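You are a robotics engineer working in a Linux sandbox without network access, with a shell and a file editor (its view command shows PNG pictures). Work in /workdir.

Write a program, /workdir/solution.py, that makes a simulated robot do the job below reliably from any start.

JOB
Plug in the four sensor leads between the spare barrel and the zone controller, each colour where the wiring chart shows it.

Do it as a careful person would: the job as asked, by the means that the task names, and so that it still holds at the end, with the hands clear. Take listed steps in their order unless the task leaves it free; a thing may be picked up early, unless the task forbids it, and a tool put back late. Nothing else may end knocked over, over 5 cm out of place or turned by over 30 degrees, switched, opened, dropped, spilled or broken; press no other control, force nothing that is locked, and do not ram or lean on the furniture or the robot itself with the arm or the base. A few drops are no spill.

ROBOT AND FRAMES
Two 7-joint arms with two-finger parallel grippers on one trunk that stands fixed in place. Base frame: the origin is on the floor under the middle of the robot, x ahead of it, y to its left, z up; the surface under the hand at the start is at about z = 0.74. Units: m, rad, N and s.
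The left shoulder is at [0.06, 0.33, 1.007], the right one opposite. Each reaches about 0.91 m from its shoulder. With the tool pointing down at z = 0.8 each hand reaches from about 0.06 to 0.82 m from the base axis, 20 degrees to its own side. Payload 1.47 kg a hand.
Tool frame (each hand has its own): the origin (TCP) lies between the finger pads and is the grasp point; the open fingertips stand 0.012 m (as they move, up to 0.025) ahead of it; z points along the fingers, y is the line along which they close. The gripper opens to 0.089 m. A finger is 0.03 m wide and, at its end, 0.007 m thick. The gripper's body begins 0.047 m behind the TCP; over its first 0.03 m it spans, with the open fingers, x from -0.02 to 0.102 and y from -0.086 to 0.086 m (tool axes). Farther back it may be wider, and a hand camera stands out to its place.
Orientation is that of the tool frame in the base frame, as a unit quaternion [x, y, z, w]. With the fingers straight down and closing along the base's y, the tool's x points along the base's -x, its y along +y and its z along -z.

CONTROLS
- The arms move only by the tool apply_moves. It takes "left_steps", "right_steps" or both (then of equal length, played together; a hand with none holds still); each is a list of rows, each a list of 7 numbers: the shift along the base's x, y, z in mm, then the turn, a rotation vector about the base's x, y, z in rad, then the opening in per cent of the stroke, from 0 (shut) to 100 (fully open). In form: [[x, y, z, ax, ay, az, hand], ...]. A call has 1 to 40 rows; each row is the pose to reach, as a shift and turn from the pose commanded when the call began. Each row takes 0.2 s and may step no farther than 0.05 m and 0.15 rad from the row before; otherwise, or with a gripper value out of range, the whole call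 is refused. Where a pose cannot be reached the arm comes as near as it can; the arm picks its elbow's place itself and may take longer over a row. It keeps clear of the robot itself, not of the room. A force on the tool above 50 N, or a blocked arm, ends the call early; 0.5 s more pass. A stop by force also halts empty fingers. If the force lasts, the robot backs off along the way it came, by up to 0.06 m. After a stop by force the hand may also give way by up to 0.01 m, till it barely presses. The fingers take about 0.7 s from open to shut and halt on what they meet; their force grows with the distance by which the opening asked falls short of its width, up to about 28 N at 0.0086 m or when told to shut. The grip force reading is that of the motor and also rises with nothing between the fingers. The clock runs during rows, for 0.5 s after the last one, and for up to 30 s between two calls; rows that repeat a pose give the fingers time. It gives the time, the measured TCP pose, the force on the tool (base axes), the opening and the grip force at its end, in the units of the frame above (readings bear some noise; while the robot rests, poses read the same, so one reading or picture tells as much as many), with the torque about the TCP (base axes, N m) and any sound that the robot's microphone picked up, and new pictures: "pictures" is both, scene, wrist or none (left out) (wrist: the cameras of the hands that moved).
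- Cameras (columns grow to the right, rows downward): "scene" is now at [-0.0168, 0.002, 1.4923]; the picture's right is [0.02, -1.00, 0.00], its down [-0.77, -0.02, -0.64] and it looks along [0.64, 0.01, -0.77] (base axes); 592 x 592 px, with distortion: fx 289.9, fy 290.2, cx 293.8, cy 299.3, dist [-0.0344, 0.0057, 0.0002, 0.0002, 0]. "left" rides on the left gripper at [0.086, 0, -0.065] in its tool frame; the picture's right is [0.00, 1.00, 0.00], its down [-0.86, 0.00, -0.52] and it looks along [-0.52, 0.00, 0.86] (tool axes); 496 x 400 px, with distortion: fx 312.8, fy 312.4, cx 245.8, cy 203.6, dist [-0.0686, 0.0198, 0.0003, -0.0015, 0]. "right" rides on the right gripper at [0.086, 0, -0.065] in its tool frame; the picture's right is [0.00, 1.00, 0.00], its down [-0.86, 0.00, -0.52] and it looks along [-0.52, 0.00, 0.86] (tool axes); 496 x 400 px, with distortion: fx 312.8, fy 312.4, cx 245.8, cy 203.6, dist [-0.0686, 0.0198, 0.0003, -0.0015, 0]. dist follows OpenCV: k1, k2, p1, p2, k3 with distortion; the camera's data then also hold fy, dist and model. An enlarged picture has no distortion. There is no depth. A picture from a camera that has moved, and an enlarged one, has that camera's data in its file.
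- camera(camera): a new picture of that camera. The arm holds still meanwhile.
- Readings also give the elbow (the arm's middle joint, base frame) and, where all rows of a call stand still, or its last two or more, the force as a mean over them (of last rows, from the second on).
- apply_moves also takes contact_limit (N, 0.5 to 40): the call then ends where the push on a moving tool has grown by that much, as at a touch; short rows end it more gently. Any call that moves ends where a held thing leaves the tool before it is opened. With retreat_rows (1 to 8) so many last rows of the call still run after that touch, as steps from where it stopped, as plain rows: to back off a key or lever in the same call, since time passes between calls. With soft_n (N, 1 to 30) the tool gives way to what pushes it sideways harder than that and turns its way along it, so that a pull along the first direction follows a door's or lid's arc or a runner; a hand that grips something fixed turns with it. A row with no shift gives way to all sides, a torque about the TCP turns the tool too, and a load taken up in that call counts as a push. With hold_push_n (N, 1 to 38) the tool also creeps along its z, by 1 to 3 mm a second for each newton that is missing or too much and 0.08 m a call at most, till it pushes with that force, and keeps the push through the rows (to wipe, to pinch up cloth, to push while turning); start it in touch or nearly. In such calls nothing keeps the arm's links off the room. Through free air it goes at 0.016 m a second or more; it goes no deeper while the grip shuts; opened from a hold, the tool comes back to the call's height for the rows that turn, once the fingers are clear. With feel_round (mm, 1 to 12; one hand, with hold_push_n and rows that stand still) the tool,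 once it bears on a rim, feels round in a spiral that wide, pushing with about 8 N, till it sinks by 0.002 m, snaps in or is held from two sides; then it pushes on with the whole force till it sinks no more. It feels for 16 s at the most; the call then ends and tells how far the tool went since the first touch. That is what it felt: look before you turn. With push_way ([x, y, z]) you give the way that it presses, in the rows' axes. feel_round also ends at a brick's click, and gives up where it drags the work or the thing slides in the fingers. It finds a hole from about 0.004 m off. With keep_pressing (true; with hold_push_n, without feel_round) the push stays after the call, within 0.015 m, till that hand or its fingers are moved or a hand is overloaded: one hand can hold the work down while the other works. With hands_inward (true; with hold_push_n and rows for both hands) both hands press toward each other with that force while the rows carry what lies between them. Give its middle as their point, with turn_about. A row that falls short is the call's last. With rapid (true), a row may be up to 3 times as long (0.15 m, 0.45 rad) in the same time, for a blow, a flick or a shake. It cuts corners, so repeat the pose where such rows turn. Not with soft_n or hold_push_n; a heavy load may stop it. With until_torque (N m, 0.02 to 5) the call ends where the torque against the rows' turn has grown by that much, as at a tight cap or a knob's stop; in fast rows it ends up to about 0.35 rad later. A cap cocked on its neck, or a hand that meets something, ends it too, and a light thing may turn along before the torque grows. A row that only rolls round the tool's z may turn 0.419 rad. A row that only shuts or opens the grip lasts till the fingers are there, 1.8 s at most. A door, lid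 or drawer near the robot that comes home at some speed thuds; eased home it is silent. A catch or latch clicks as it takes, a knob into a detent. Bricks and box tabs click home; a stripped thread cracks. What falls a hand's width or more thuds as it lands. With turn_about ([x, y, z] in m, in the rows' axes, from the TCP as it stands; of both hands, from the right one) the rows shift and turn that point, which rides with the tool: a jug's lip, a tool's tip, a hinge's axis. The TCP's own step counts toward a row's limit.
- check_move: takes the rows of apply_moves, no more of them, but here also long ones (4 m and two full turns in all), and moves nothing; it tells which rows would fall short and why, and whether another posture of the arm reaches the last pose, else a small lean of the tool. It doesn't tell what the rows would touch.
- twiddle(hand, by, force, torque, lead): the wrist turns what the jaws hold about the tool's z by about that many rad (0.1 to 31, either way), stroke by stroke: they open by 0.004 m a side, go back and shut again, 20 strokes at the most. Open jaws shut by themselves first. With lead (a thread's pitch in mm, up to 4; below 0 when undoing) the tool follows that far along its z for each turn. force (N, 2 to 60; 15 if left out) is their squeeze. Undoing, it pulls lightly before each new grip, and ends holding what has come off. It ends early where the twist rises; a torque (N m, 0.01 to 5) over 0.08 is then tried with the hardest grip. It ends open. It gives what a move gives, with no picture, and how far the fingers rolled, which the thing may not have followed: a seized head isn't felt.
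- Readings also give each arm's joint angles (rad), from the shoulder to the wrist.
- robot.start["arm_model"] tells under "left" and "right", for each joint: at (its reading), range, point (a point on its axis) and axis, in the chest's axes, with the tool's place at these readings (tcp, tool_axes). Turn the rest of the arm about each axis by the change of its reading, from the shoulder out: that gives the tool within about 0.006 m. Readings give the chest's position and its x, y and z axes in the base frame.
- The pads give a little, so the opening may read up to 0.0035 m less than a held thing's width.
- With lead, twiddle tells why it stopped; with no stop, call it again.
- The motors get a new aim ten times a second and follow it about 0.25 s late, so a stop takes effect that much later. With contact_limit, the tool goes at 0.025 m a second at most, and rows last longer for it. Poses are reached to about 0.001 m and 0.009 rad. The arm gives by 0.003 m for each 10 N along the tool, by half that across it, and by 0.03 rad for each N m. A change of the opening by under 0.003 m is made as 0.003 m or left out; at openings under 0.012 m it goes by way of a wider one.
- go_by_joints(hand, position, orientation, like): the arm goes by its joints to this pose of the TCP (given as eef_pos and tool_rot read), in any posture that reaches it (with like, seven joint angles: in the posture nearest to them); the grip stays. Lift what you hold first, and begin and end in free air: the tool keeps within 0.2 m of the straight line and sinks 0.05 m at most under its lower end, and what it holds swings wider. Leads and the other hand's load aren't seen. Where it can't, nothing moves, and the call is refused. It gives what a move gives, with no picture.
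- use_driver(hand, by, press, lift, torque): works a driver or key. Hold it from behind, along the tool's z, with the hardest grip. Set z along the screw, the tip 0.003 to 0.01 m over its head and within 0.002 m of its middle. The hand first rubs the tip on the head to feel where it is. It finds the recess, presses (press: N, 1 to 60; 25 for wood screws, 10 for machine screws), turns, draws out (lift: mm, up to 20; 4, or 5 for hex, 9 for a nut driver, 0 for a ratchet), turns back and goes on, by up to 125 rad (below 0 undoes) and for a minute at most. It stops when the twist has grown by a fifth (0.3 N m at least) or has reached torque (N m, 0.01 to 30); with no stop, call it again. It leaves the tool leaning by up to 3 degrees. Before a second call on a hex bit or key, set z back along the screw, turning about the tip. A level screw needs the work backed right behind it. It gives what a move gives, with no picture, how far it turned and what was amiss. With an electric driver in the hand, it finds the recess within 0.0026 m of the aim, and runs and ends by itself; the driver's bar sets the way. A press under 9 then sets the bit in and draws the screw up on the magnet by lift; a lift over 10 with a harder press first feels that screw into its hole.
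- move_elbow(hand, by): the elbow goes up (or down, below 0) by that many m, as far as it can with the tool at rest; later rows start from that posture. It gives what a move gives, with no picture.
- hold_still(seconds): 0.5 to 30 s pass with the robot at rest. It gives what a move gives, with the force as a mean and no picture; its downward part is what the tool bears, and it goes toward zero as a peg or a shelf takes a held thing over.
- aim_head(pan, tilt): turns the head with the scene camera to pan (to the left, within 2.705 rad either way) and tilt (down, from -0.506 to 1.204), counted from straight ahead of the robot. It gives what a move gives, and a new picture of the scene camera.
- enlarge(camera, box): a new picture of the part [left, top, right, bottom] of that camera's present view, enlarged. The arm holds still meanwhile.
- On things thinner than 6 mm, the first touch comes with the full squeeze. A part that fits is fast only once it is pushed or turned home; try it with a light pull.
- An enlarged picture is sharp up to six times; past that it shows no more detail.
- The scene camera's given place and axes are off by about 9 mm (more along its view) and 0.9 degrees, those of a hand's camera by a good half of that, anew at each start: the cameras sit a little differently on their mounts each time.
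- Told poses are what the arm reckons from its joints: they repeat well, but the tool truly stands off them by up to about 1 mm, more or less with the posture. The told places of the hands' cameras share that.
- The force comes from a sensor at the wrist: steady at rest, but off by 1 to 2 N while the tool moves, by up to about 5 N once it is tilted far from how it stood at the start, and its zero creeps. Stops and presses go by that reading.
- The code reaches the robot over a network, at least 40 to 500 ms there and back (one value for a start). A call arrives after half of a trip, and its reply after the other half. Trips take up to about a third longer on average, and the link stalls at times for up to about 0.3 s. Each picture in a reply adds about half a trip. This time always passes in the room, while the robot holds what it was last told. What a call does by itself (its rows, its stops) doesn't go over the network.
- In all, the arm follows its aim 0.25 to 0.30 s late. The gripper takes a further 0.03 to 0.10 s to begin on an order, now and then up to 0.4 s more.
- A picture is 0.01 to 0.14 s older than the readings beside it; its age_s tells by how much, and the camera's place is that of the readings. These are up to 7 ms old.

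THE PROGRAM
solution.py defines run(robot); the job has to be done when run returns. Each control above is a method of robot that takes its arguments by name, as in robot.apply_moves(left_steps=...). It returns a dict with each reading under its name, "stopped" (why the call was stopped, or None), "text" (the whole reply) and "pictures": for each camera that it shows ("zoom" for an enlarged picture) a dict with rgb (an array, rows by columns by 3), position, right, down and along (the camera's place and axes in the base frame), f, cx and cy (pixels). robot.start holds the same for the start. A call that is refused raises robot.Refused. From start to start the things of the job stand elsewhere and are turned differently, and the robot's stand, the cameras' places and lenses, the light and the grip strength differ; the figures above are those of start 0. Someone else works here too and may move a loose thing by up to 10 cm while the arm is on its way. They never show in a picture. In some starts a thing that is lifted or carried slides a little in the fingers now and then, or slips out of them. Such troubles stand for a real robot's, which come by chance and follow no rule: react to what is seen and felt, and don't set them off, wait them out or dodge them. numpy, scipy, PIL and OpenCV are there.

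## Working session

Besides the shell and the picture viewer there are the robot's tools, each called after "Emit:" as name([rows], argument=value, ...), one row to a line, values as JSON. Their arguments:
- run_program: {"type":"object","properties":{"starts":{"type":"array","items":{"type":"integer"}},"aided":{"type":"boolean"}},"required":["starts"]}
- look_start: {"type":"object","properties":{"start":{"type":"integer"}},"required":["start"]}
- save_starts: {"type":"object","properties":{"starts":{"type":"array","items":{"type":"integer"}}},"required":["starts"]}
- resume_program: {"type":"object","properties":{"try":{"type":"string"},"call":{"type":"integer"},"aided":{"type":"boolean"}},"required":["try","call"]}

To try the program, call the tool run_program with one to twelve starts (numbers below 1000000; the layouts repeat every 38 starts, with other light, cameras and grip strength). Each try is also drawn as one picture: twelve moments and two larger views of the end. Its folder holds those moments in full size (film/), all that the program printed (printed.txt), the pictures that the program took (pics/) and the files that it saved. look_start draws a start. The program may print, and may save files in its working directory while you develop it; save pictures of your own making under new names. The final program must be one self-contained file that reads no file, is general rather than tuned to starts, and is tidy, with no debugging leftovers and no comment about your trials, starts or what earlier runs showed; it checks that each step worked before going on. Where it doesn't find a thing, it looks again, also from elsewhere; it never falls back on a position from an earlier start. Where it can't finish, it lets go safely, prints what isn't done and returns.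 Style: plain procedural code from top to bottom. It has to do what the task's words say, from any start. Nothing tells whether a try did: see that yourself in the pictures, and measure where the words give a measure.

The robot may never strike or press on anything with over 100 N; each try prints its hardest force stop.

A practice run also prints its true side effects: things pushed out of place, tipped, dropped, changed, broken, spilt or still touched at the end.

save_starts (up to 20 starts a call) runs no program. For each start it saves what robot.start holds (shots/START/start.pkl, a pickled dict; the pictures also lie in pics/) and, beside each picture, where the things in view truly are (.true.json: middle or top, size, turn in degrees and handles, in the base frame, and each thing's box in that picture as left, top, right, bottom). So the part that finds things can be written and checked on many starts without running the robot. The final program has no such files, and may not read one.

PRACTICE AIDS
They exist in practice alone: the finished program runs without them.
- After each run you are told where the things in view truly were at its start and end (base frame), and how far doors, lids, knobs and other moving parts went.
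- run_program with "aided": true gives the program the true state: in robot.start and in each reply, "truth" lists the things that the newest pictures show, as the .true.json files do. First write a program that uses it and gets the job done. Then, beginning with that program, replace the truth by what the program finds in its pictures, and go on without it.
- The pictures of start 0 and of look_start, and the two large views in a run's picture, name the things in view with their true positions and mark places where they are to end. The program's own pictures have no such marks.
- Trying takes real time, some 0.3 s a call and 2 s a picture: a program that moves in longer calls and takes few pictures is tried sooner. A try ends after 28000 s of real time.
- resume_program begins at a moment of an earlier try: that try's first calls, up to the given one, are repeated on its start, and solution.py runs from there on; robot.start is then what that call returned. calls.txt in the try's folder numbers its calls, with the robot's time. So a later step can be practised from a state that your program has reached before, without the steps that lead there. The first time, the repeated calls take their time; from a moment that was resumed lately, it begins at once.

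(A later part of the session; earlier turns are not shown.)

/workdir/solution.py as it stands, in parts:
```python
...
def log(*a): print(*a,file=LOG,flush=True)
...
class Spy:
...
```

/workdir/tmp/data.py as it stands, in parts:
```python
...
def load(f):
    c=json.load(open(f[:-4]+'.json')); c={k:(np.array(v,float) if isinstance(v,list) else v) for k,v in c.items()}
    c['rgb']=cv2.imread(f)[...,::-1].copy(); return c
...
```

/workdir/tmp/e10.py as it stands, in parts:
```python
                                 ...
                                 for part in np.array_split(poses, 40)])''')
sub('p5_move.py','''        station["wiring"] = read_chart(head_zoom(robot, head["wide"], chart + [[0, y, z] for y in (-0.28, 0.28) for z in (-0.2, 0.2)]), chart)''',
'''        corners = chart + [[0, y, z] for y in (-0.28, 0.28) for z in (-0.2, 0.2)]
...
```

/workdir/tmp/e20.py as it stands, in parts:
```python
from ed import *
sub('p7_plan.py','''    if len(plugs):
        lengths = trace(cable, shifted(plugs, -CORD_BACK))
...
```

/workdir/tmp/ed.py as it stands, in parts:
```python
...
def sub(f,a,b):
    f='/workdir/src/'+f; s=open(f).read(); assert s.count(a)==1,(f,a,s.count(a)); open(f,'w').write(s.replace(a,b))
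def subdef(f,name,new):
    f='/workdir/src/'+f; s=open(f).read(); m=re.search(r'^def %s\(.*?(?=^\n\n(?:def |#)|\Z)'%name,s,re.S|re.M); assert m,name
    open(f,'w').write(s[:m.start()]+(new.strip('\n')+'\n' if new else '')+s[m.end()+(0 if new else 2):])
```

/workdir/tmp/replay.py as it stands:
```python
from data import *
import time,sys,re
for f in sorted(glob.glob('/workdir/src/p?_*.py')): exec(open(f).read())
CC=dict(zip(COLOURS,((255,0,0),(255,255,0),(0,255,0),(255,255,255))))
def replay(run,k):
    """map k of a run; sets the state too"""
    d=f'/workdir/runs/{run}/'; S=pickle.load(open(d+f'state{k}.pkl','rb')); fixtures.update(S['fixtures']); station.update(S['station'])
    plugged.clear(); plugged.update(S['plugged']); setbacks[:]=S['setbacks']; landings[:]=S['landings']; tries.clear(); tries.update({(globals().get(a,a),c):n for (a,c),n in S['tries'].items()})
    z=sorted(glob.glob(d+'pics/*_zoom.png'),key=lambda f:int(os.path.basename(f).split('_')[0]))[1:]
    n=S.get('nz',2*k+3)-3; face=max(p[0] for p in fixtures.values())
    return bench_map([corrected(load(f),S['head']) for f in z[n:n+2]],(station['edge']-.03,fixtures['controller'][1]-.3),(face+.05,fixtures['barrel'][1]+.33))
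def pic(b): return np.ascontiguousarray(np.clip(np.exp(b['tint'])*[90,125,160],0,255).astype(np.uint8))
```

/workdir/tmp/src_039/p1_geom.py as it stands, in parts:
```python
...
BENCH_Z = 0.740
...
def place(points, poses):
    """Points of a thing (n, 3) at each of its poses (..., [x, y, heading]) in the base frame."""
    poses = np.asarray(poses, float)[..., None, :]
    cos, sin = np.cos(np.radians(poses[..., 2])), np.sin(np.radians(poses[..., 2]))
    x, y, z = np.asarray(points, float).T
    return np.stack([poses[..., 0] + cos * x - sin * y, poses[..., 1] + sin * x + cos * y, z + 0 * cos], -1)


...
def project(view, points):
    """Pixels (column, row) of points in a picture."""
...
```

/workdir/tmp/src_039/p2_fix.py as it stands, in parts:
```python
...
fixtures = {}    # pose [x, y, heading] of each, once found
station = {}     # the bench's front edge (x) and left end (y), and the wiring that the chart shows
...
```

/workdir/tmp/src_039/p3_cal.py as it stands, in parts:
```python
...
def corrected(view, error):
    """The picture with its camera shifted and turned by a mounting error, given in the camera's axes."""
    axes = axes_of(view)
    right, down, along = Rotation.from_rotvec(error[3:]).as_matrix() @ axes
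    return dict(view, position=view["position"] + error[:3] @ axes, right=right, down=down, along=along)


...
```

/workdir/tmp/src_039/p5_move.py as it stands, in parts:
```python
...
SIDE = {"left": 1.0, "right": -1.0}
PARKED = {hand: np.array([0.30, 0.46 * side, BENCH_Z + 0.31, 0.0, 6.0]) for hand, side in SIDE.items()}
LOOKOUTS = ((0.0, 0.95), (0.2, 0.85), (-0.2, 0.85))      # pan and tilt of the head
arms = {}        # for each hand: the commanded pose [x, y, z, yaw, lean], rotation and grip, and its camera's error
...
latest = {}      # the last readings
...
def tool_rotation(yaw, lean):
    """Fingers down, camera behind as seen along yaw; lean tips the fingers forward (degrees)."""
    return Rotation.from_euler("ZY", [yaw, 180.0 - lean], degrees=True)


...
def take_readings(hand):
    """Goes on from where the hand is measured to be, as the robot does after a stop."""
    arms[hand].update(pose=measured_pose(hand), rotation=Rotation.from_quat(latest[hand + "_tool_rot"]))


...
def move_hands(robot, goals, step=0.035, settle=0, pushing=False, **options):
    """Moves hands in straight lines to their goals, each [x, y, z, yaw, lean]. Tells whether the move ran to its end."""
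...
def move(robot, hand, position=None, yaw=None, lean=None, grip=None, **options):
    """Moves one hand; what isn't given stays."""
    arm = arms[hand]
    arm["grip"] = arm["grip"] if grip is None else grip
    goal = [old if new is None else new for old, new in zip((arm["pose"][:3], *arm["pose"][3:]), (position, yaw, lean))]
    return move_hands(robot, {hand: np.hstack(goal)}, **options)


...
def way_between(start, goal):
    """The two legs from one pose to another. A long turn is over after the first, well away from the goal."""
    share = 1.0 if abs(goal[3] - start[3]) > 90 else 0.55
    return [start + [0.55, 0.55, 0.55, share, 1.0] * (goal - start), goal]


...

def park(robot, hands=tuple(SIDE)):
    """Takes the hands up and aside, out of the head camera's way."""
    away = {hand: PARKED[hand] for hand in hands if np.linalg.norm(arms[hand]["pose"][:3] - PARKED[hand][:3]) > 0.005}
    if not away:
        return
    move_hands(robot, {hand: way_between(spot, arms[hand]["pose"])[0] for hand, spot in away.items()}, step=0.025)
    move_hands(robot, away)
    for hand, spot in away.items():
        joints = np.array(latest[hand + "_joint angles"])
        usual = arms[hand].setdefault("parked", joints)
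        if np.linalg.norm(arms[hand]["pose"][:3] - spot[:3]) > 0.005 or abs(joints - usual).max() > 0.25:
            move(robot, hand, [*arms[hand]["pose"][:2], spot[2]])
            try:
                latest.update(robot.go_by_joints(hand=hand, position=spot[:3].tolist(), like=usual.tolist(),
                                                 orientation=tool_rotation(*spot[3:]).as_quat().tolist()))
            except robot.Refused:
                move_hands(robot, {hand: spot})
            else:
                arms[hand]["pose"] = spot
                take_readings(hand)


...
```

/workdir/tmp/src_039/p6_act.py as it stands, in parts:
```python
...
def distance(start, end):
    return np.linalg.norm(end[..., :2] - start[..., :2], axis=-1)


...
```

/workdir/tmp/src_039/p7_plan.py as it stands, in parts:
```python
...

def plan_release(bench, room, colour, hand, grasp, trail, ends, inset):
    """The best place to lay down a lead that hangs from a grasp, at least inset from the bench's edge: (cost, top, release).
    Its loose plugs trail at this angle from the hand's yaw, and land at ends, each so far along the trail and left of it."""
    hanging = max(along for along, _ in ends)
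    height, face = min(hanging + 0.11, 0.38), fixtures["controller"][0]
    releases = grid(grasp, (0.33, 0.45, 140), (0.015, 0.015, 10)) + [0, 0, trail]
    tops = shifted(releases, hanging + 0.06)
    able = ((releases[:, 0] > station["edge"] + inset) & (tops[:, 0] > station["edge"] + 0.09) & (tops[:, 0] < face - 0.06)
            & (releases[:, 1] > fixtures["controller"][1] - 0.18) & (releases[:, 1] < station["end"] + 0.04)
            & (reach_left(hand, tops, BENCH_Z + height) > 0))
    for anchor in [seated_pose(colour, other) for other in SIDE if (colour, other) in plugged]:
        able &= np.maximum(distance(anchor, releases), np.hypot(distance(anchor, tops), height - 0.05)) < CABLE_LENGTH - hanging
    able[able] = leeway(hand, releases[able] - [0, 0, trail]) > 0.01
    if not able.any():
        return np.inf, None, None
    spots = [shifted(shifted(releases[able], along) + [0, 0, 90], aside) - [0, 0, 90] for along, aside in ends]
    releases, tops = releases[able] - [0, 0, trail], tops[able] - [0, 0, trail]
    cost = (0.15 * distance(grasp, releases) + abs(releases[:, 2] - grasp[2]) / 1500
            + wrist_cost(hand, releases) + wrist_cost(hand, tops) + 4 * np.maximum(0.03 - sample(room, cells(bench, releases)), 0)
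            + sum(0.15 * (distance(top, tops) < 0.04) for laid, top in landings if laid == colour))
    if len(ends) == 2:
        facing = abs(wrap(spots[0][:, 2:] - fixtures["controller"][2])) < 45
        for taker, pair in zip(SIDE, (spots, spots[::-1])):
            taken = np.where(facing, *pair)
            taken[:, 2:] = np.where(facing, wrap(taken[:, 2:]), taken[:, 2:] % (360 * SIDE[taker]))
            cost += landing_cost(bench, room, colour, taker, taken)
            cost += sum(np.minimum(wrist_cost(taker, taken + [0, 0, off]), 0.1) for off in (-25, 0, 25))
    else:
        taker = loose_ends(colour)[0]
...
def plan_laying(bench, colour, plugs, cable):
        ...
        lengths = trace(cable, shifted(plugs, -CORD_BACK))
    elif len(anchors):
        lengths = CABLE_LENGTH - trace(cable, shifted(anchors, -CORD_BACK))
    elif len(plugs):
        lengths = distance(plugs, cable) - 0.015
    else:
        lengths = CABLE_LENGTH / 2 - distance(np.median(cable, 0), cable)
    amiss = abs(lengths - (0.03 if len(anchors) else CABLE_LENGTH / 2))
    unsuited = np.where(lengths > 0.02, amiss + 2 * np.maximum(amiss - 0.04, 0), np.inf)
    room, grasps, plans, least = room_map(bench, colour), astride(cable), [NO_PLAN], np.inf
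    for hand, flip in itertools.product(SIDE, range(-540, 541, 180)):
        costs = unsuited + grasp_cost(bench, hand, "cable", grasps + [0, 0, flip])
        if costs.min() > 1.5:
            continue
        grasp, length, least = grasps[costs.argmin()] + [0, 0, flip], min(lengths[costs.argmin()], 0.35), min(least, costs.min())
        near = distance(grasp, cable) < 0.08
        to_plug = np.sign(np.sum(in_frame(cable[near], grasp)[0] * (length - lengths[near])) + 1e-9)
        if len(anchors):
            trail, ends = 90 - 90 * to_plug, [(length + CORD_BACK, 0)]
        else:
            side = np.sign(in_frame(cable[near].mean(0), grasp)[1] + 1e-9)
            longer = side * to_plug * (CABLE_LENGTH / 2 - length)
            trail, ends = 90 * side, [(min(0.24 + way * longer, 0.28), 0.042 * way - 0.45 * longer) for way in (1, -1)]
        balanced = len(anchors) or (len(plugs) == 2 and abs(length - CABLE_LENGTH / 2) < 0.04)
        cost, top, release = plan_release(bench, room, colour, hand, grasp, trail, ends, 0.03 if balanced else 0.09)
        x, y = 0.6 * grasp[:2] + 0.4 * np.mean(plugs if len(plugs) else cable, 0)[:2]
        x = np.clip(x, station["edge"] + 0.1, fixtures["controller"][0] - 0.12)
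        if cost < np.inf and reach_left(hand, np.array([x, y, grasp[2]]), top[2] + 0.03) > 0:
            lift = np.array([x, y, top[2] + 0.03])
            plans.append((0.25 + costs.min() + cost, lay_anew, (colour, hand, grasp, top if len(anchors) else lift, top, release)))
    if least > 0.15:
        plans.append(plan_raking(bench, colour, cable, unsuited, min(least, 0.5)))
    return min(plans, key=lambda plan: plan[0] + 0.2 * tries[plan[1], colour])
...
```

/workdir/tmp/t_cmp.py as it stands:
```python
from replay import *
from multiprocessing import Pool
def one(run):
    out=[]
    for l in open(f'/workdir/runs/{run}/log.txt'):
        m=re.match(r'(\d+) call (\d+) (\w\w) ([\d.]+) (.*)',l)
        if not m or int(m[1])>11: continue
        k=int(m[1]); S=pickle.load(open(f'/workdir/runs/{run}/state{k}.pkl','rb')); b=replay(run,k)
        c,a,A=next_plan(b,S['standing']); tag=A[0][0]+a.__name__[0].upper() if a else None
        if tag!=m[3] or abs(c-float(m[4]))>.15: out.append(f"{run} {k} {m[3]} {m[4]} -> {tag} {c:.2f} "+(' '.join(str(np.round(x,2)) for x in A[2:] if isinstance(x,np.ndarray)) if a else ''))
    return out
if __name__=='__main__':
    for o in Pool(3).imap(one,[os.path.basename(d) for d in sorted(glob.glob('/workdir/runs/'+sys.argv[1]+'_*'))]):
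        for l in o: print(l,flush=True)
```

```bash
cd /workdir/tmp; cat > e22.py <<'EOF'
from ed import *
sub('p5_move.py','''LOOKOUTS =''','''PARKED_JOINTS = [0.72, -1.23, -0.66, 2.42, -0.67, 1.72, -2.86]     # the posture from which the wrist has its full turn
LOOKOUTS =''')
subdef('p5_move.py','park','''
def park(robot, hands=tuple(SIDE)):
    """Takes the hands up and aside, out of the head camera's way, and brings the arms to their parked posture."""
    away = {hand: PARKED[hand] for hand in hands if np.linalg.norm(arms[hand]["pose"][:3] - PARKED[hand][:3]) > 0.005}
    if not away:
        return
    move_hands(robot, {hand: way_between(spot, arms[hand]["pose"])[0] for hand, spot in away.items()}, step=0.025)
    move_hands(robot, away)
    for hand, spot in away.items():
        off = abs(np.array(latest[hand + "_joint angles"]) - PARKED_JOINTS).max()
        if np.linalg.norm(arms[hand]["pose"][:3] - spot[:3]) > 0.005 or off > 0.3:
            move(robot, hand, [*arms[hand]["pose"][:2], spot[2]])
            try:
                latest.update(robot.go_by_joints(hand=hand, position=spot[:3].tolist(), like=PARKED_JOINTS,
                                                 orientation=tool_rotation(*spot[3:]).as_quat().tolist()))
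            except robot.Refused:
                move_hands(robot, {hand: spot})
            else:
                arms[hand]["pose"] = spot
                take_readings(hand)
''')
EOF
python e22.py; cd ..; cat build.sh; cat > src/dev_f.py <<'EOF'
def run(robot):
    robot=Spy(robot); latest.update(robot.start)
    for hand in SIDE:
        arms[hand] = {"pose": np.zeros(5), "grip": 100, "error": np.zeros(6)}
        take_readings(hand)
    park(robot)
    print(EV,latest['time'],[latest[h+'_joint angles'] for h in SIDE],latest['right_eef_pos'],latest['right_elbow'],latest['stopped'])
    log(latest['text'])
EOF
./build.sh dev_f.py; tail -12 solution.py | head -3
```

```text
cd /workdir/src; cat p?_*.py dev_a.py $1 > ../solution.py
_run=run
def run(robot):
    robot=Spy(robot); _run(robot); log(fixtures,station)
```

Emit:
run_program(starts=[137,33,37], aided=true)

```text
start 137: the program ran to its end; ended at 12 s after 4 calls; force stops 0; side effects: none; picture: runs/041_start137/film.png
truly, at the start (base frame, m): red sensor lead middle [0.218, 0.145, 0.743]; red sensor plug middle [0.24, -0.003, 0.747], turned -165.0 degrees; red sensor plug middle [0.282, 0.01, 0.747], turned -165.0 degrees; yellow sensor lead middle [0.287, -0.364, 0.743]; yellow sensor plug middle [0.266, -0.214, 0.746], turned 174.0 degrees; yellow sensor plug middle [0.309, -0.22, 0.746], turned 0.0 degrees; green sensor lead middle [0.409, 0.111, 0.743]; green sensor plug middle [0.334, -0.018, 0.746], turned 146.0 degrees; green sensor plug middle [0.375, -0.034, 0.746], turned -1.0 degrees; white sensor lead middle [0.357, -0.334, 0.743]; white sensor plug middle [0.383, -0.19, 0.746], turned -14.0 degrees; white sensor plug middle [0.425, -0.2, 0.746], turned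 153.0 degrees; red scrap tray middle [0.325, -0.549, 0.755], turned -80.0 degrees; empty spool middle [0.798, -0.368, 0.963], turned 93.0 degrees
truly, at the end (base frame, m): red sensor lead middle [0.218, 0.145, 0.743]; red sensor plug middle [0.24, -0.003, 0.747], turned -165.0 degrees; red sensor plug middle [0.282, 0.01, 0.747], turned -165.0 degrees; yellow sensor lead middle [0.287, -0.364, 0.743]; yellow sensor plug middle [0.266, -0.214, 0.746], turned 174.0 degrees; yellow sensor plug middle [0.309, -0.22, 0.746], turned 0.0 degrees; green sensor lead middle [0.409, 0.111, 0.743]; green sensor plug middle [0.334, -0.018, 0.746], turned 146.0 degrees; green sensor plug middle [0.375, -0.034, 0.746], turned -1.0 degrees; white sensor lead middle [0.357, -0.334, 0.743]; white sensor plug middle [0.383, -0.19, 0.746], turned -14.0 degrees; white sensor plug middle [0.425, -0.2, 0.746], turned 153.0 degrees; red scrap tray middle [0.325, -0.549, 0.755], turned -80.0 degrees; red tape gun middle [0.389, 0.562, 0.769], turned 5.0 degrees; brass die middle [0.36, -0.717, 0.848], turned -90.0 degrees; knurled die nut middle [0.36, -0.717, 0.811], turned -90.0 degrees
[] 12.3 [[0.723, -1.225, -0.66, 2.416, -0.668, 1.716, -2.862], [0.78, -1.274, -0.665, 2.414, -0.702, 1.756, -2.817]] [0.2998, -0.4595, 1.0498] [-0.1081, -0.5421, 1.1321] None

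start 33: the program ran to its end; ended at 13 s after 4 calls; force stops 0; side effects: none; picture: runs/041_start33/film.png
truly, at the start (base frame, m): red sensor lead middle [0.283, 0.175, 0.743]; red sensor plug middle [0.317, 0.03, 0.746], turned -178.0 degrees; red sensor plug middle [0.357, 0.046, 0.746], turned -162.0 degrees; yellow sensor lead middle [0.319, -0.293, 0.743]; yellow sensor plug middle [0.326, -0.145, 0.746], turned 165.0 degrees; yellow sensor plug middle [0.37, -0.153, 0.746], turned 164.0 degrees; green sensor lead middle [0.508, 0.112, 0.743]; green sensor plug middle [0.507, -0.037, 0.746], turned 176.0 degrees; green sensor plug middle [0.55, -0.031, 0.746], turned 30.0 degrees; white sensor lead middle [0.492, -0.347, 0.743]; white sensor plug middle [0.435, -0.209, 0.746], turned -177.0 degrees; white sensor plug middle [0.478, -0.198, 0.746], turned 30.0 degrees; red scrap tray middle [0.375, -0.531, 0.755], turned -90.0 degrees; empty spool middle [0.848, -0.368, 0.963], turned 93.0 degrees; brass die middle [0.41, -0.716, 0.848], turned -90.0 degrees
truly, at the end (base frame, m): red sensor lead middle [0.283, 0.175, 0.743]; red sensor plug middle [0.317, 0.03, 0.746], turned -178.0 degrees; red sensor plug middle [0.357, 0.046, 0.746], turned -162.0 degrees; yellow sensor lead middle [0.319, -0.293, 0.743]; yellow sensor plug middle [0.326, -0.145, 0.746], turned 165.0 degrees; yellow sensor plug middle [0.37, -0.153, 0.746], turned 164.0 degrees; green sensor lead middle [0.508, 0.112, 0.743]; green sensor plug middle [0.507, -0.037, 0.746], turned 176.0 degrees; green sensor plug middle [0.55, -0.031, 0.746], turned 30.0 degrees; white sensor lead middle [0.492, -0.347, 0.743]; white sensor plug middle [0.435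, -0.209, 0.746], turned -177.0 degrees; white sensor plug middle [0.478, -0.198, 0.746], turned 30.0 degrees; red scrap tray middle [0.375, -0.531, 0.755], turned -90.0 degrees; red tape gun middle [0.439, 0.562, 0.769], turned 5.0 degrees; brass die middle [0.41, -0.716, 0.848], turned -90.0 degrees; knurled die nut middle [0.41, -0.716, 0.811], turned -90.0 degrees
[] 12.6 [[0.73, -1.237, -0.66, 2.417, -0.674, 1.723, -2.857], [0.771, -1.269, -0.667, 2.41, -0.693, 1.749, -2.82]] [0.2999, -0.4598, 1.0503] [-0.1092, -0.5399, 1.1342] None

start 37: the program ran to its end; ended at 13 s after 4 calls; force stops 0; side effects: none; picture: runs/041_start37/film.png
truly, at the start (base frame, m): red sensor lead middle [0.287, 0.183, 0.743]; red sensor plug middle [0.308, 0.035, 0.746], turned 137.0 degrees; red sensor plug middle [0.35, 0.047, 0.746], turned -166.0 degrees; yellow sensor lead middle [0.265, -0.321, 0.742]; yellow sensor plug middle [0.309, -0.178, 0.746], turned -25.0 degrees; yellow sensor plug middle [0.349, -0.197, 0.746], turned -25.0 degrees; green sensor lead middle [0.463, 0.08, 0.743]; green sensor plug middle [0.5, -0.065, 0.746], turned -169.0 degrees; green sensor plug middle [0.54, -0.048, 0.746], turned 44.0 degrees; white sensor lead middle [0.343, -0.345, 0.743]; white sensor plug middle [0.403, -0.208, 0.746], turned 119.0 degrees; white sensor plug middle [0.44, -0.232, 0.746], turned 5.0 degrees; red scrap tray middle [0.375, -0.532, 0.755], turned -90.0 degrees
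truly, at the end (base frame, m): red sensor lead middle [0.287, 0.183, 0.743]; red sensor plug middle [0.308, 0.035, 0.746], turned 137.0 degrees; red sensor plug middle [0.35, 0.047, 0.746], turned -166.0 degrees; yellow sensor lead middle [0.265, -0.321, 0.742]; yellow sensor plug middle [0.309, -0.178, 0.746], turned -25.0 degrees; yellow sensor plug middle [0.349, -0.197, 0.746], turned -25.0 degrees; green sensor lead middle [0.463, 0.08, 0.743]; green sensor plug middle [0.5, -0.065, 0.746], turned -169.0 degrees; green sensor plug middle [0.54, -0.048, 0.746], turned 44.0 degrees; white sensor lead middle [0.343, -0.345, 0.743]; white sensor plug middle [0.403, -0.208, 0.746], turned 119.0 degrees; white sensor plug middle [0.44, -0.232, 0.746], turned 5.0 degrees; red scrap tray middle [0.375, -0.532, 0.755], turned -90.0 degrees; red tape gun middle [0.439, 0.562, 0.769], turned 5.0 degrees; brass die middle [0.41, -0.717, 0.848], turned -90.0 degrees; knurled die nut middle [0.41, -0.717, 0.811], turned -90.0 degrees
[] 12.5 [[0.703, -1.213, -0.656, 2.419, -0.658, 1.703, -2.875], [0.778, -1.267, -0.668, 2.409, -0.698, 1.756, -2.813]] [0.3001, -0.4601, 1.0501] [-0.1071, -0.5409, 1.1339] None
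```

```bash
cd /workdir; ./build.sh; grep -v "press\| o 0.012\|by joints" runs/039_start134/log.txt | cut -c1-200 | head -64
```

```text
0 call 18 gL 2.16 left (0.488 0.144 78) (0.431 -0.023 1) (0.503 0.309 -12)
    25 l  [0.4924, 0.1352, 0.7658] 83 -0 0 o 0.0032 
    29 l  [0.4739, 0.1765, 0.9941] -13 -0 0 o 0.0029 
    30 l  [0.5035, 0.3094, 0.8054] -13 -0 0 o 0.0029 
  on_edge False 1447 0 0.142
1 call 40 rC 2.30 right(0.361 0.061 -62) left(0.321 0.042 298) (0.511 0.076 -62)
    47 r  [0.3649, 0.0578, 0.7672] -60 -6 -0 o 0.0133 
2 call 106 gL 2.43 left (0.501 0.244 33) (0.443 -0.093 1) (0.486 0.244 -7)
    112 l cont3 [0.5029, 0.241, 0.7708] 32 -0 0 o 0.0216  STOP row 8 
  FAILED lower
  FAILED take
3 call 118 gL 2.78 left (0.501 0.244 33) (0.443 -0.093 1) (0.486 0.244 -7)
    124 l cont3 [0.5012, 0.24, 0.7701] 32 -0 -0 o 0.0216  STOP row 8 
  FAILED lower
  FAILED take
4 call 130 gL 3.09 left (0.472 0.231 18) (0.396 0.419 1) (0.502 0.096 18)
    137 l  [0.4723, 0.2261, 0.7657] 18 0 0 o 0.0032 
    141 l  [0.4614, 0.2263, 0.9951] 18 0 -0 o 0.0032 
    142 l  [0.5017, 0.0958, 0.805] 19 0 0 o 0.0032 
  on_edge False 599 0 0.254
5 call 152 gR 2.92 left (0.532 0.248 1)
    153 l  [0.5019, 0.2471, 0.8492] 0 -20 0 o 0.0 
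    156 l cont3 [0.5322, 0.2472, 0.768] 0 -20 0 o 0.0  STOP row 10
    158 l  [0.4569, 0.247, 0.8499] 0 -20 0 o 0.0 
6 call 163 gL 2.35 left (0.528 0.314 -7) (0.372 -0.061 1) (0.408 0.239 -7)
    171 l cont3 [0.516, 0.2986, 0.7691] -7 -0 0 o 0.022  STOP row 9 
  FAILED lower
  FAILED take
7 call 177 gL 2.63 left (0.498 0.299 38) (0.395 -0.071 1) (0.408 0.269 -2)
    183 l cont3 [0.5001, 0.2949, 0.7693] 37 0 0 o 0.022  STOP row 9 
  FAILED lower
  FAILED take
8 call 189 gR 2.28 left (0.502 0.276 1)
    190 l  [0.4717, 0.2766, 0.8491] 1 -20 -0 o 0.0 
    195 l  [0.4265, 0.2758, 0.85] 1 -20 -0 o 0.0 
9 call 200 gL 2.76 left (0.452 0.321 8) (0.393 -0.073 1) (0.407 0.246 -2)
    208 l cont3 [0.4486, 0.3076, 0.7691] 6 0 -0 o 0.022  STOP row 9 
  FAILED lower
  FAILED take
10 call 214 gL 3.07 left (0.432 0.312 2) (0.339 -0.021 1) (0.327 0.312 2)
    220 l cont3 [0.4357, 0.3085, 0.7653] -0 0 0 o 0.022  STOP row 10
    221 l  [0.4358, 0.3085, 0.7654] -0 0 0 o 0.0036 
    225 l  [0.3319, 0.1788, 0.9942] 2 0 0 o 0.0029 
    226 l  [0.327, 0.312, 0.8051] 2 0 0 o 0.0029 
  on_edge False 1984 0 0.052
11 call 236 gC 1.30 right(0.373 0.130 -109) left(0.303 0.067 294) (0.493 0.115 -109)
    242 r cont3 [0.3752, 0.1248, 0.7666] -106 -6 -0 o 0.0216  STOP row 10
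    256 l cont3 [0.3078, 0.0612, 0.7668] -114 -6 -0 o 0.022  STOP row 10
12 call 313 yC 1.40 left(0.338 -0.152 79) right(0.294 -0.146 -280) (0.473 -0.167 79)
13 call 381 wL 1.26 right (0.518 -0.473 -369) (0.320 -0.139 1) (0.488 -0.413 -329)
    390 r  [0.5246, -0.4734, 0.7653] -14 0 0 o 0.0036 
    394 r  [0.4197, -0.3026, 0.9889] 31 0 0 o 0.0032 
    395 r  [0.4872, -0.4129, 0.805] 31 0 0 o 0.0032 
  on_edge False 2003 241 -0.005
14 call 409 wC 0.82 left(0.380 -0.186 140) right(0.333 -0.263 -237) (0.440 -0.156 140)
    430 r  [0.3235, -0.2543, 0.7675] 125 -6 0 o 0.0133 
15 call 476 END []
{'barrel': array([0.5605, 0.093 , 0.75  ]), 'controller': array([ 0.559, -0.246, -0.25 ])} {'edge': np.float64(0.22900000000000004), 'end': np.float64(0.281), 'wiring': {'red': {'barrel': 0, 'controll
```

View /workdir/runs/039_start134/maps.png

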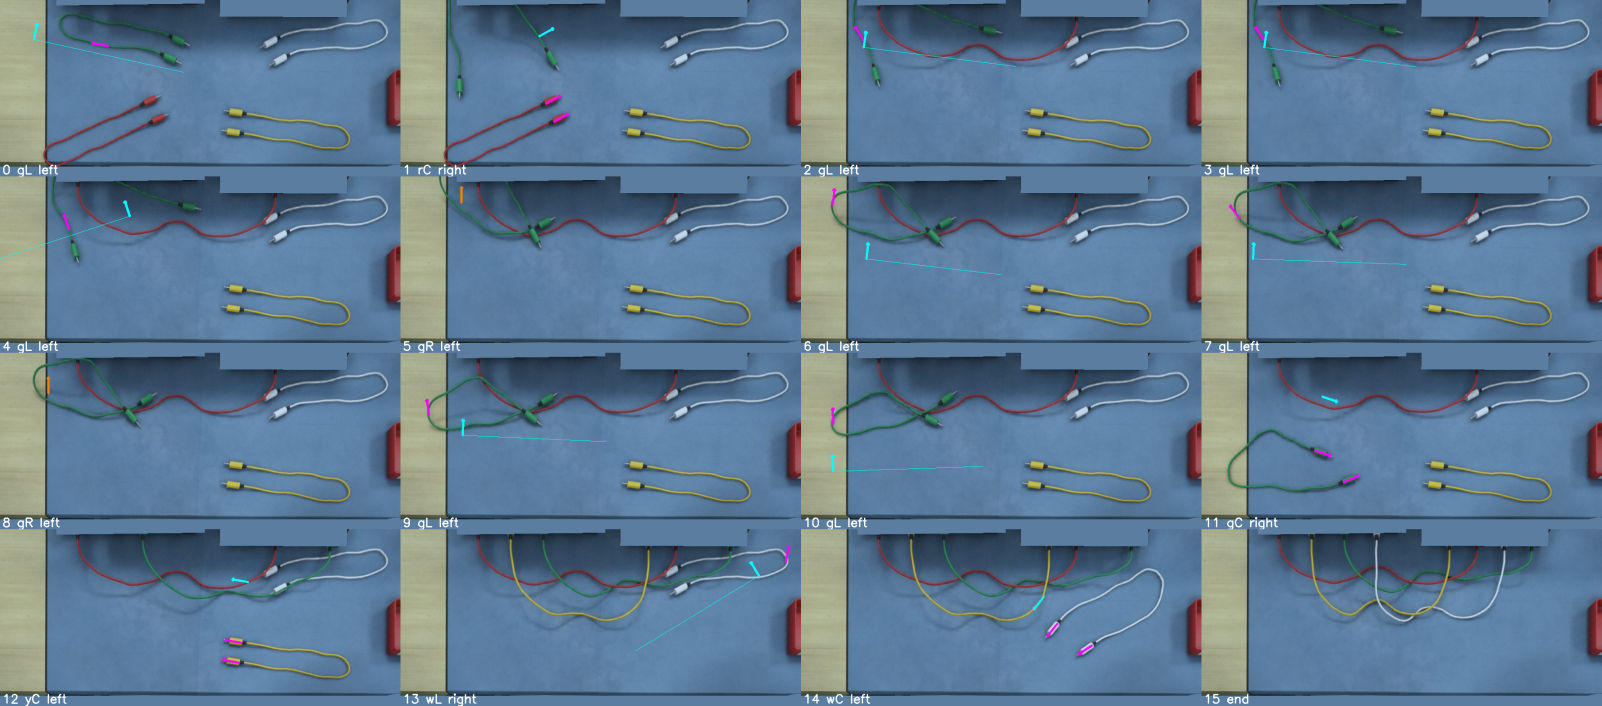

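```bash
cd /workdir/tmp; cat > t_low.py <<'EOF'
from replay import *
run=sys.argv[1]; d=f'/workdir/runs/{run}/'; S=pickle.load(open(d+'state0.pkl','rb'))
print([os.path.basename(f)[:-4] for f in sorted(glob.glob(d+'pics/*.png'),key=lambda f:int(os.path.basename(f).split('_')[0]))])
EOF
python t_low.py 039_start134 | cut -c1-1200
```

```text
['000_scene', '000_left', '000_right', '003_scene', '006_left', '008_left', '014_right', '016_right', '020_zoom', '021_zoom', '022_zoom', '026_left', '043_zoom', '044_zoom', '051_zoom', '052_zoom', '056_right', '071_left', '074_left', '131_zoom', '132_zoom', '135_left', '144_zoom', '145_zoom', '149_left', '158_zoom', '159_zoom', '162_left', '177_zoom', '178_zoom', '183_zoom', '184_zoom', '196_zoom', '197_zoom', '200_left', '202_left', '211_zoom', '212_zoom', '215_left', '224_zoom', '225_zoom', '236_zoom', '237_zoom', '240_left', '242_left', '251_zoom', '252_zoom', '255_left', '268_zoom', '269_zoom', '275_zoom', '276_zoom', '279_right', '291_left', '294_left', '357_zoom', '358_zoom', '361_left', '373_right', '376_right', '428_zoom', '429_zoom', '435_right', '448_zoom', '449_zoom', '458_zoom', '459_zoom', '462_left', '474_right', '477_right', '528_zoom', '529_zoom']
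```

```bash
cd /workdir/tmp; cat > t_low.py <<'EOF'
from replay import *
run='039_start134'; d=f'/workdir/runs/{run}/'; S=pickle.load(open(d+'state0.pkl','rb'))
cases=[(135,(.5029,.241,32)),(149,(.5012,.24,32)),(202,(.516,.2986,-7)),(215,(.5001,.2949,37)),(242,(.4486,.3076,6)),(255,(.4357,.3085,0))]
ims=[]
for n,g in cases:
    v=corrected(load(d+f'pics/{n}_left.png'),S['errors']['left']); im=np.ascontiguousarray(v['rgb']).copy(); im=cv2.resize(im,None,fx=2,fy=2)
    for s in (1,-1):
        P=place(np.array([[x/1000,s*y/1000,BENCH_Z] for x,y in ((-15,11),(15,11),(15,18),(-15,18))]),g); q=(project(v,P)*2+.5).astype(int)
        cv2.polylines(im,[q],True,(255,0,255),1)
    ims.append(im[150:600,250:750])
cv2.imwrite('vlow.png',np.vstack([np.hstack(ims[:3]),np.hstack(ims[3:])])[...,::-1])
EOF
python t_low.py
```

```text
(no output)
```

View /workdir/tmp/vlow.png

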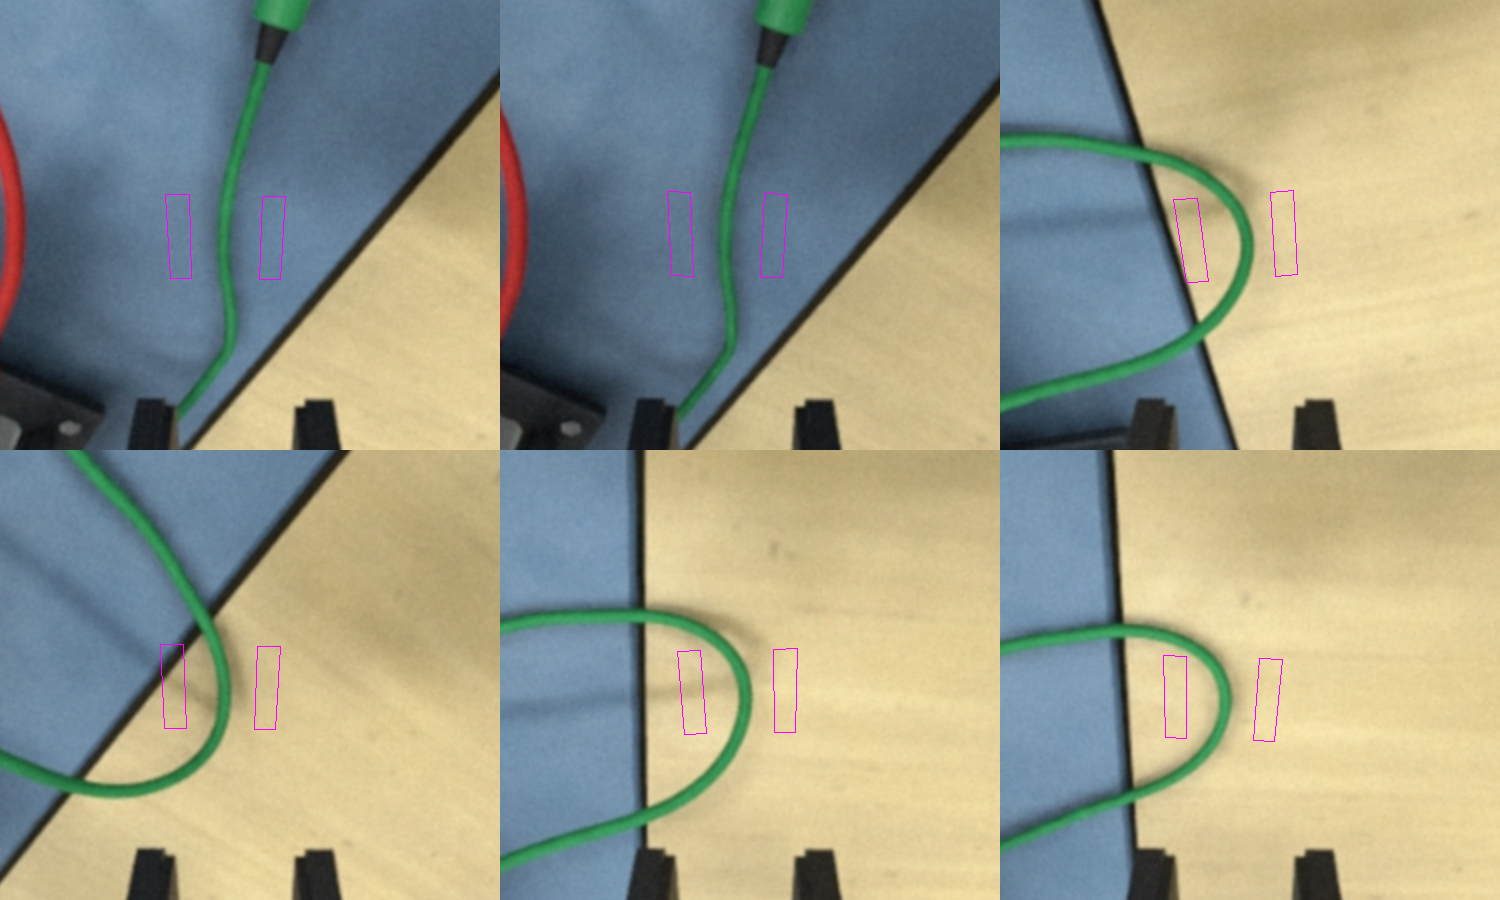

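```bash
cd /workdir/runs; for s in 154 170 121; do grep "call\|FAILED\|thud\|on_edge True" 039_start$s/log.txt | head -9 | cut -c1-110; done; python - <<'EOF'
import cv2,numpy as np
ims=[]
for s,rows in ((154,2),(170,2),(121,2)):
    i=cv2.imread(f'039_start{s}/maps.png'); h=int(i.shape[1]/4*0.44); ims.append(cv2.resize(i[:h*rows],(1600,350)))
cv2.imwrite('/workdir/tmp/v39.png',np.vstack(ims))
EOF
```

```text
0 call 18 gL 1.89 left (0.466 0.270 -27) (0.399 -0.145 1) (0.541 0.135 -27)
1 call 42 gL 2.20 left (0.548 0.143 -36) (0.479 -0.062 1) (0.398 0.263 14)
2 call 68 gL 2.34 left (0.395 0.307 21) (0.434 -0.070 1) (0.425 0.247 1)
  FAILED take
3 call 83 gL 2.61 left (0.416 0.319 22) (0.430 -0.111 1) (0.416 0.229 2)
4 call 107 gC 1.55 left(0.386 0.068 278) right(0.481 0.107 -84) (0.296 0.128 278)
5 call 179 rC 1.33 left(0.412 0.119 232) right(0.449 0.099 -115) (0.337 0.209 232)
6 call 246 yC 1.21 right(0.373 -0.172 -267) left(0.416 -0.167 94) (0.283 -0.232 -267)
7 call 309 wL 1.14 right (0.499 -0.411 -142) (0.432 -0.035 1) (0.364 -0.351 -192)
0 call 18 gR 1.99 left (0.533 0.240 0)
1 call 29 gL 2.08 left (0.487 0.168 74) (0.468 0.205 1) (0.322 -0.102 154)
  FAILED look_closely
  FAILED take
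2 call 36 gR 2.13 left (0.533 0.268 0)
3 call 47 gL 2.00 left (0.488 0.267 60) (0.357 -0.166 1) (0.413 0.162 -10)
4 call 71 gC 1.30 left(0.315 0.008 268) right(0.380 -0.107 -94) (0.285 0.038 268)
5 call 140 rC 1.24 right(0.357 0.056 -99) left(0.297 0.069 251) (0.447 0.071 -99)
6 call 208 yC 1.24 left(0.361 -0.170 115) right(0.321 -0.190 -245) (0.466 -0.155 115)
0 call 18 wL 2.65 right (0.308 -0.409 -171) (0.336 -0.099 1) (0.383 -0.409 -171)
1 call 41 wL 2.60 right (0.368 -0.411 -180) (0.385 0.063 1) (0.383 -0.246 -180)
2 call 64 wC 2.01 right(0.344 -0.014 -284) left(0.427 -0.017 95) (0.209 -0.014 -284)
3 call 128 gR 2.11 left (0.484 0.093 0)
4 call 139 gR 2.28 left (0.484 0.073 0)
5 call 150 gL 1.90 left (0.433 0.134 16) (0.415 -0.010 1) (0.328 0.299 16)
6 call 172 gC 1.52 left(0.336 0.086 265) right(0.423 0.063 -99) (0.261 0.116 265)
7 call 231 rC 1.37 right(0.302 0.064 -75) left(0.260 0.055 286) (0.452 0.124 -75)
8 call 301 yC 0.84 left(0.321 -0.084 110) right(0.276 -0.094 -258) (0.426 -0.069 110)
```

View /workdir/tmp/v39.png

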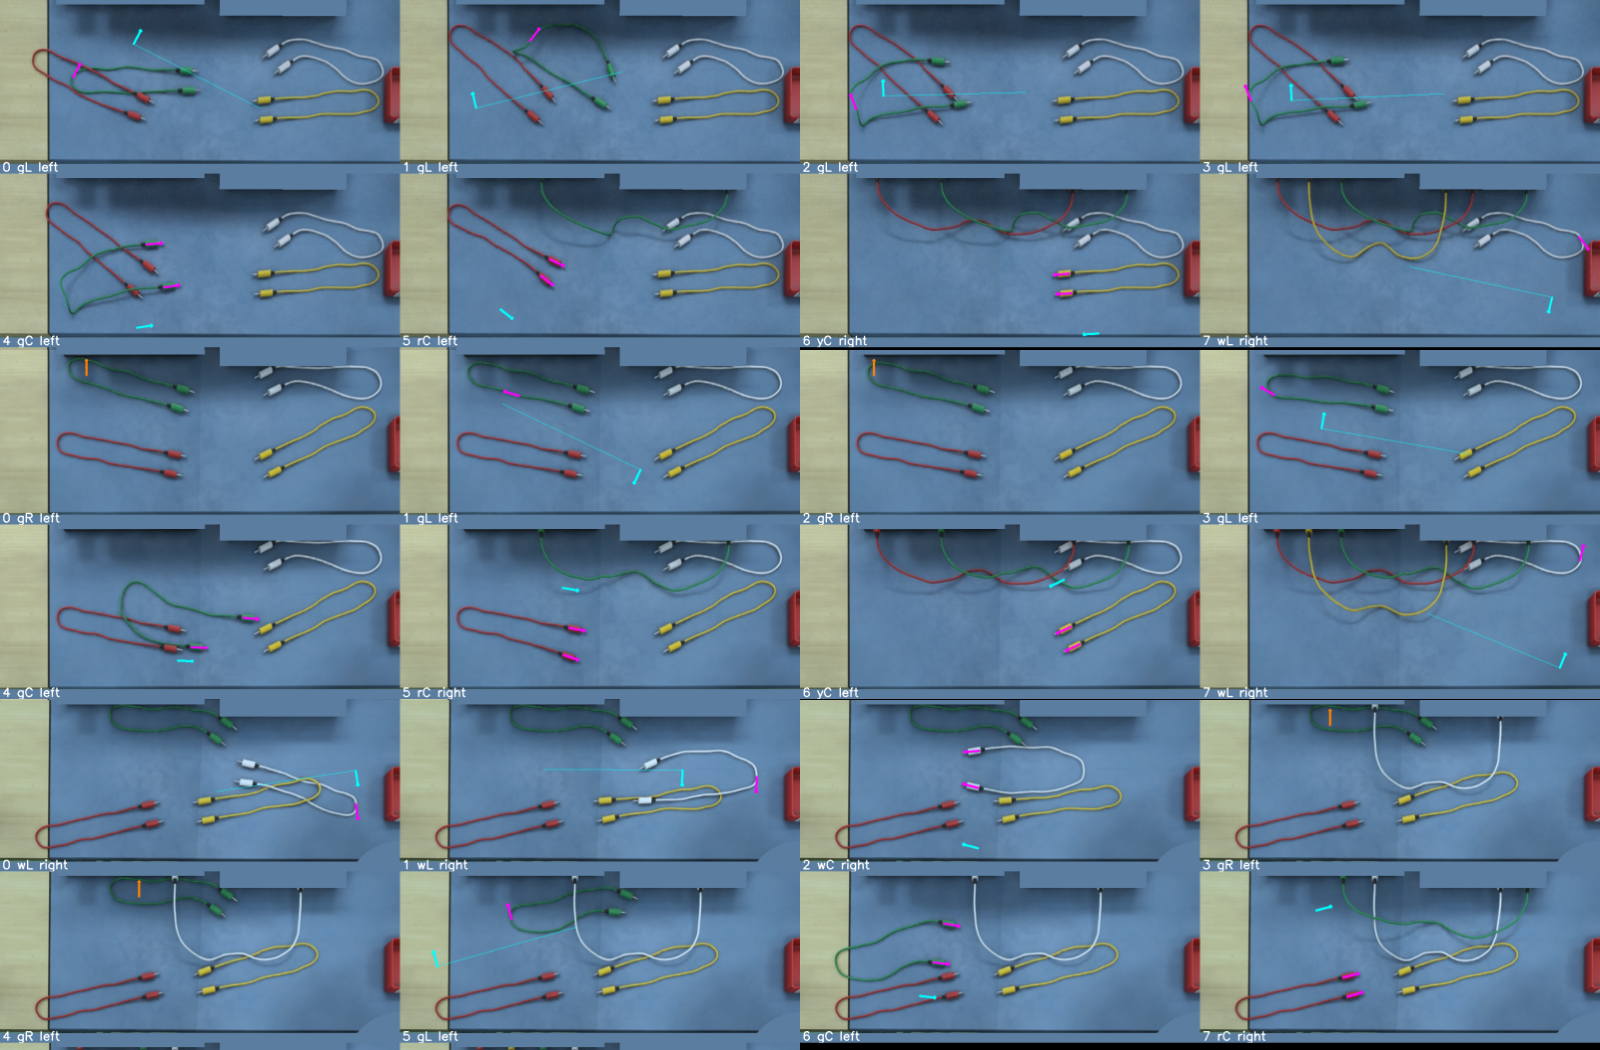

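```bash
cd /workdir/tmp; cat > e23.py <<'EOF'
from ed import *
sub('p7_plan.py','''amiss + 2 * np.maximum(amiss - 0.04, 0), np.inf)''','''amiss + 3 * np.maximum(amiss - 0.04, 0), np.inf)''')
sub('p7_plan.py','''def plan_release(bench, room, colour, hand, grasp, trail, ends, inset):
    """The best place to lay down a lead that hangs from a grasp, at least inset from the bench's edge: (cost, top, release).
    Its loose plugs trail at this angle from the hand's yaw, and land at ends, each so far along the trail and left of it."""
''','''def plan_release(bench, room, colour, hand, grasp, trail, ends, margin):
    """The best place to lay down a lead that hangs from a grasp: (cost, top, release).
    Its loose plugs trail at this angle from the hand's yaw, and land at ends, each so far along the trail and left of it.
    The margin is what it needs besides, to the bench's edge and to the fixtures."""
''')
sub('p7_plan.py','''(releases[:, 0] > station["edge"] + inset)''','''(releases[:, 0] > station["edge"] + 0.03 + margin)''')
sub('p7_plan.py','''            + sum(0.15 * (distance(top, tops) < 0.04) for laid, top in landings if laid == colour))
''','''            + 3 * np.maximum(releases[:, 0] + 0.055 + margin - face, 0)
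            + sum(0.15 * (distance(top, tops) < 0.04) for laid, top in landings if laid == colour))
''')
sub('p7_plan.py','''0.03 if balanced else 0.09)''','''0.0 if balanced else 0.06)''')
EOF
python e23.py; time python t_cmp.py '03[89]' 2>&1 | grep -v start137 | cut -c1-150
```

```text
038_start132 5 wL 1.35 -> wL 1.20 [  0.51  -0.41 -10.88] [ 0.44 -0.31  1.12] [ 0.39 -0.07  1.09] [  0.33  -0.37 -10.88]
038_start93 3 gC 2.33 -> gC 2.61 
038_start93 4 rC 2.19 -> rC 2.38 
038_start93 6 wC 1.52 -> wC 1.70 
038_start93 7 yL 1.45 -> yC 1.51 
038_start96 0 gL 2.22 -> yC 2.32 
038_start96 1 rC 2.39 -> rC 2.56 
038_start96 2 gL 2.66 -> gL 2.88 [ 0.5   0.22 31.48] [0.44 0.17 1.15] [0.38 0.35 1.12] [4.400e-01 1.000e-02 1.148e+01]
038_start96 4 gL 2.97 -> gR 3.08 [0.53 0.08 0.25]
039_start134 0 gL 2.16 -> gR 2.30 [0.53 0.24 0.75]
039_start134 1 rC 2.30 -> rC 2.47 
039_start134 2 gL 2.43 -> gL 2.63 [ 0.5   0.24 32.82] [0.44 0.18 1.15] [ 0.46 -0.1   1.12] [0.44 0.24 2.82]
039_start134 3 gL 2.78 -> gL 2.98 [ 0.5   0.24 32.73] [0.44 0.18 1.15] [ 0.46 -0.1   1.12] [0.44 0.24 2.73]
039_start134 4 gL 3.09 -> gL 3.36 [ 0.47  0.23 18.1 ] [0.44 0.17 1.15] [0.39 0.36 1.12] [0.44 0.02 8.1 ]
039_start170 1 gL 2.08 -> gR 2.13 [0.53 0.27 0.  ]
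real	3m12.553s
user	6m11.022s
sys	0m0.952s
```

```bash
cd /workdir; ./build.sh; cp -r src tmp/src_042; awk 'length>136' src/p?_*.py; python -m py_compile solution.py
```

```text
(no output)
```

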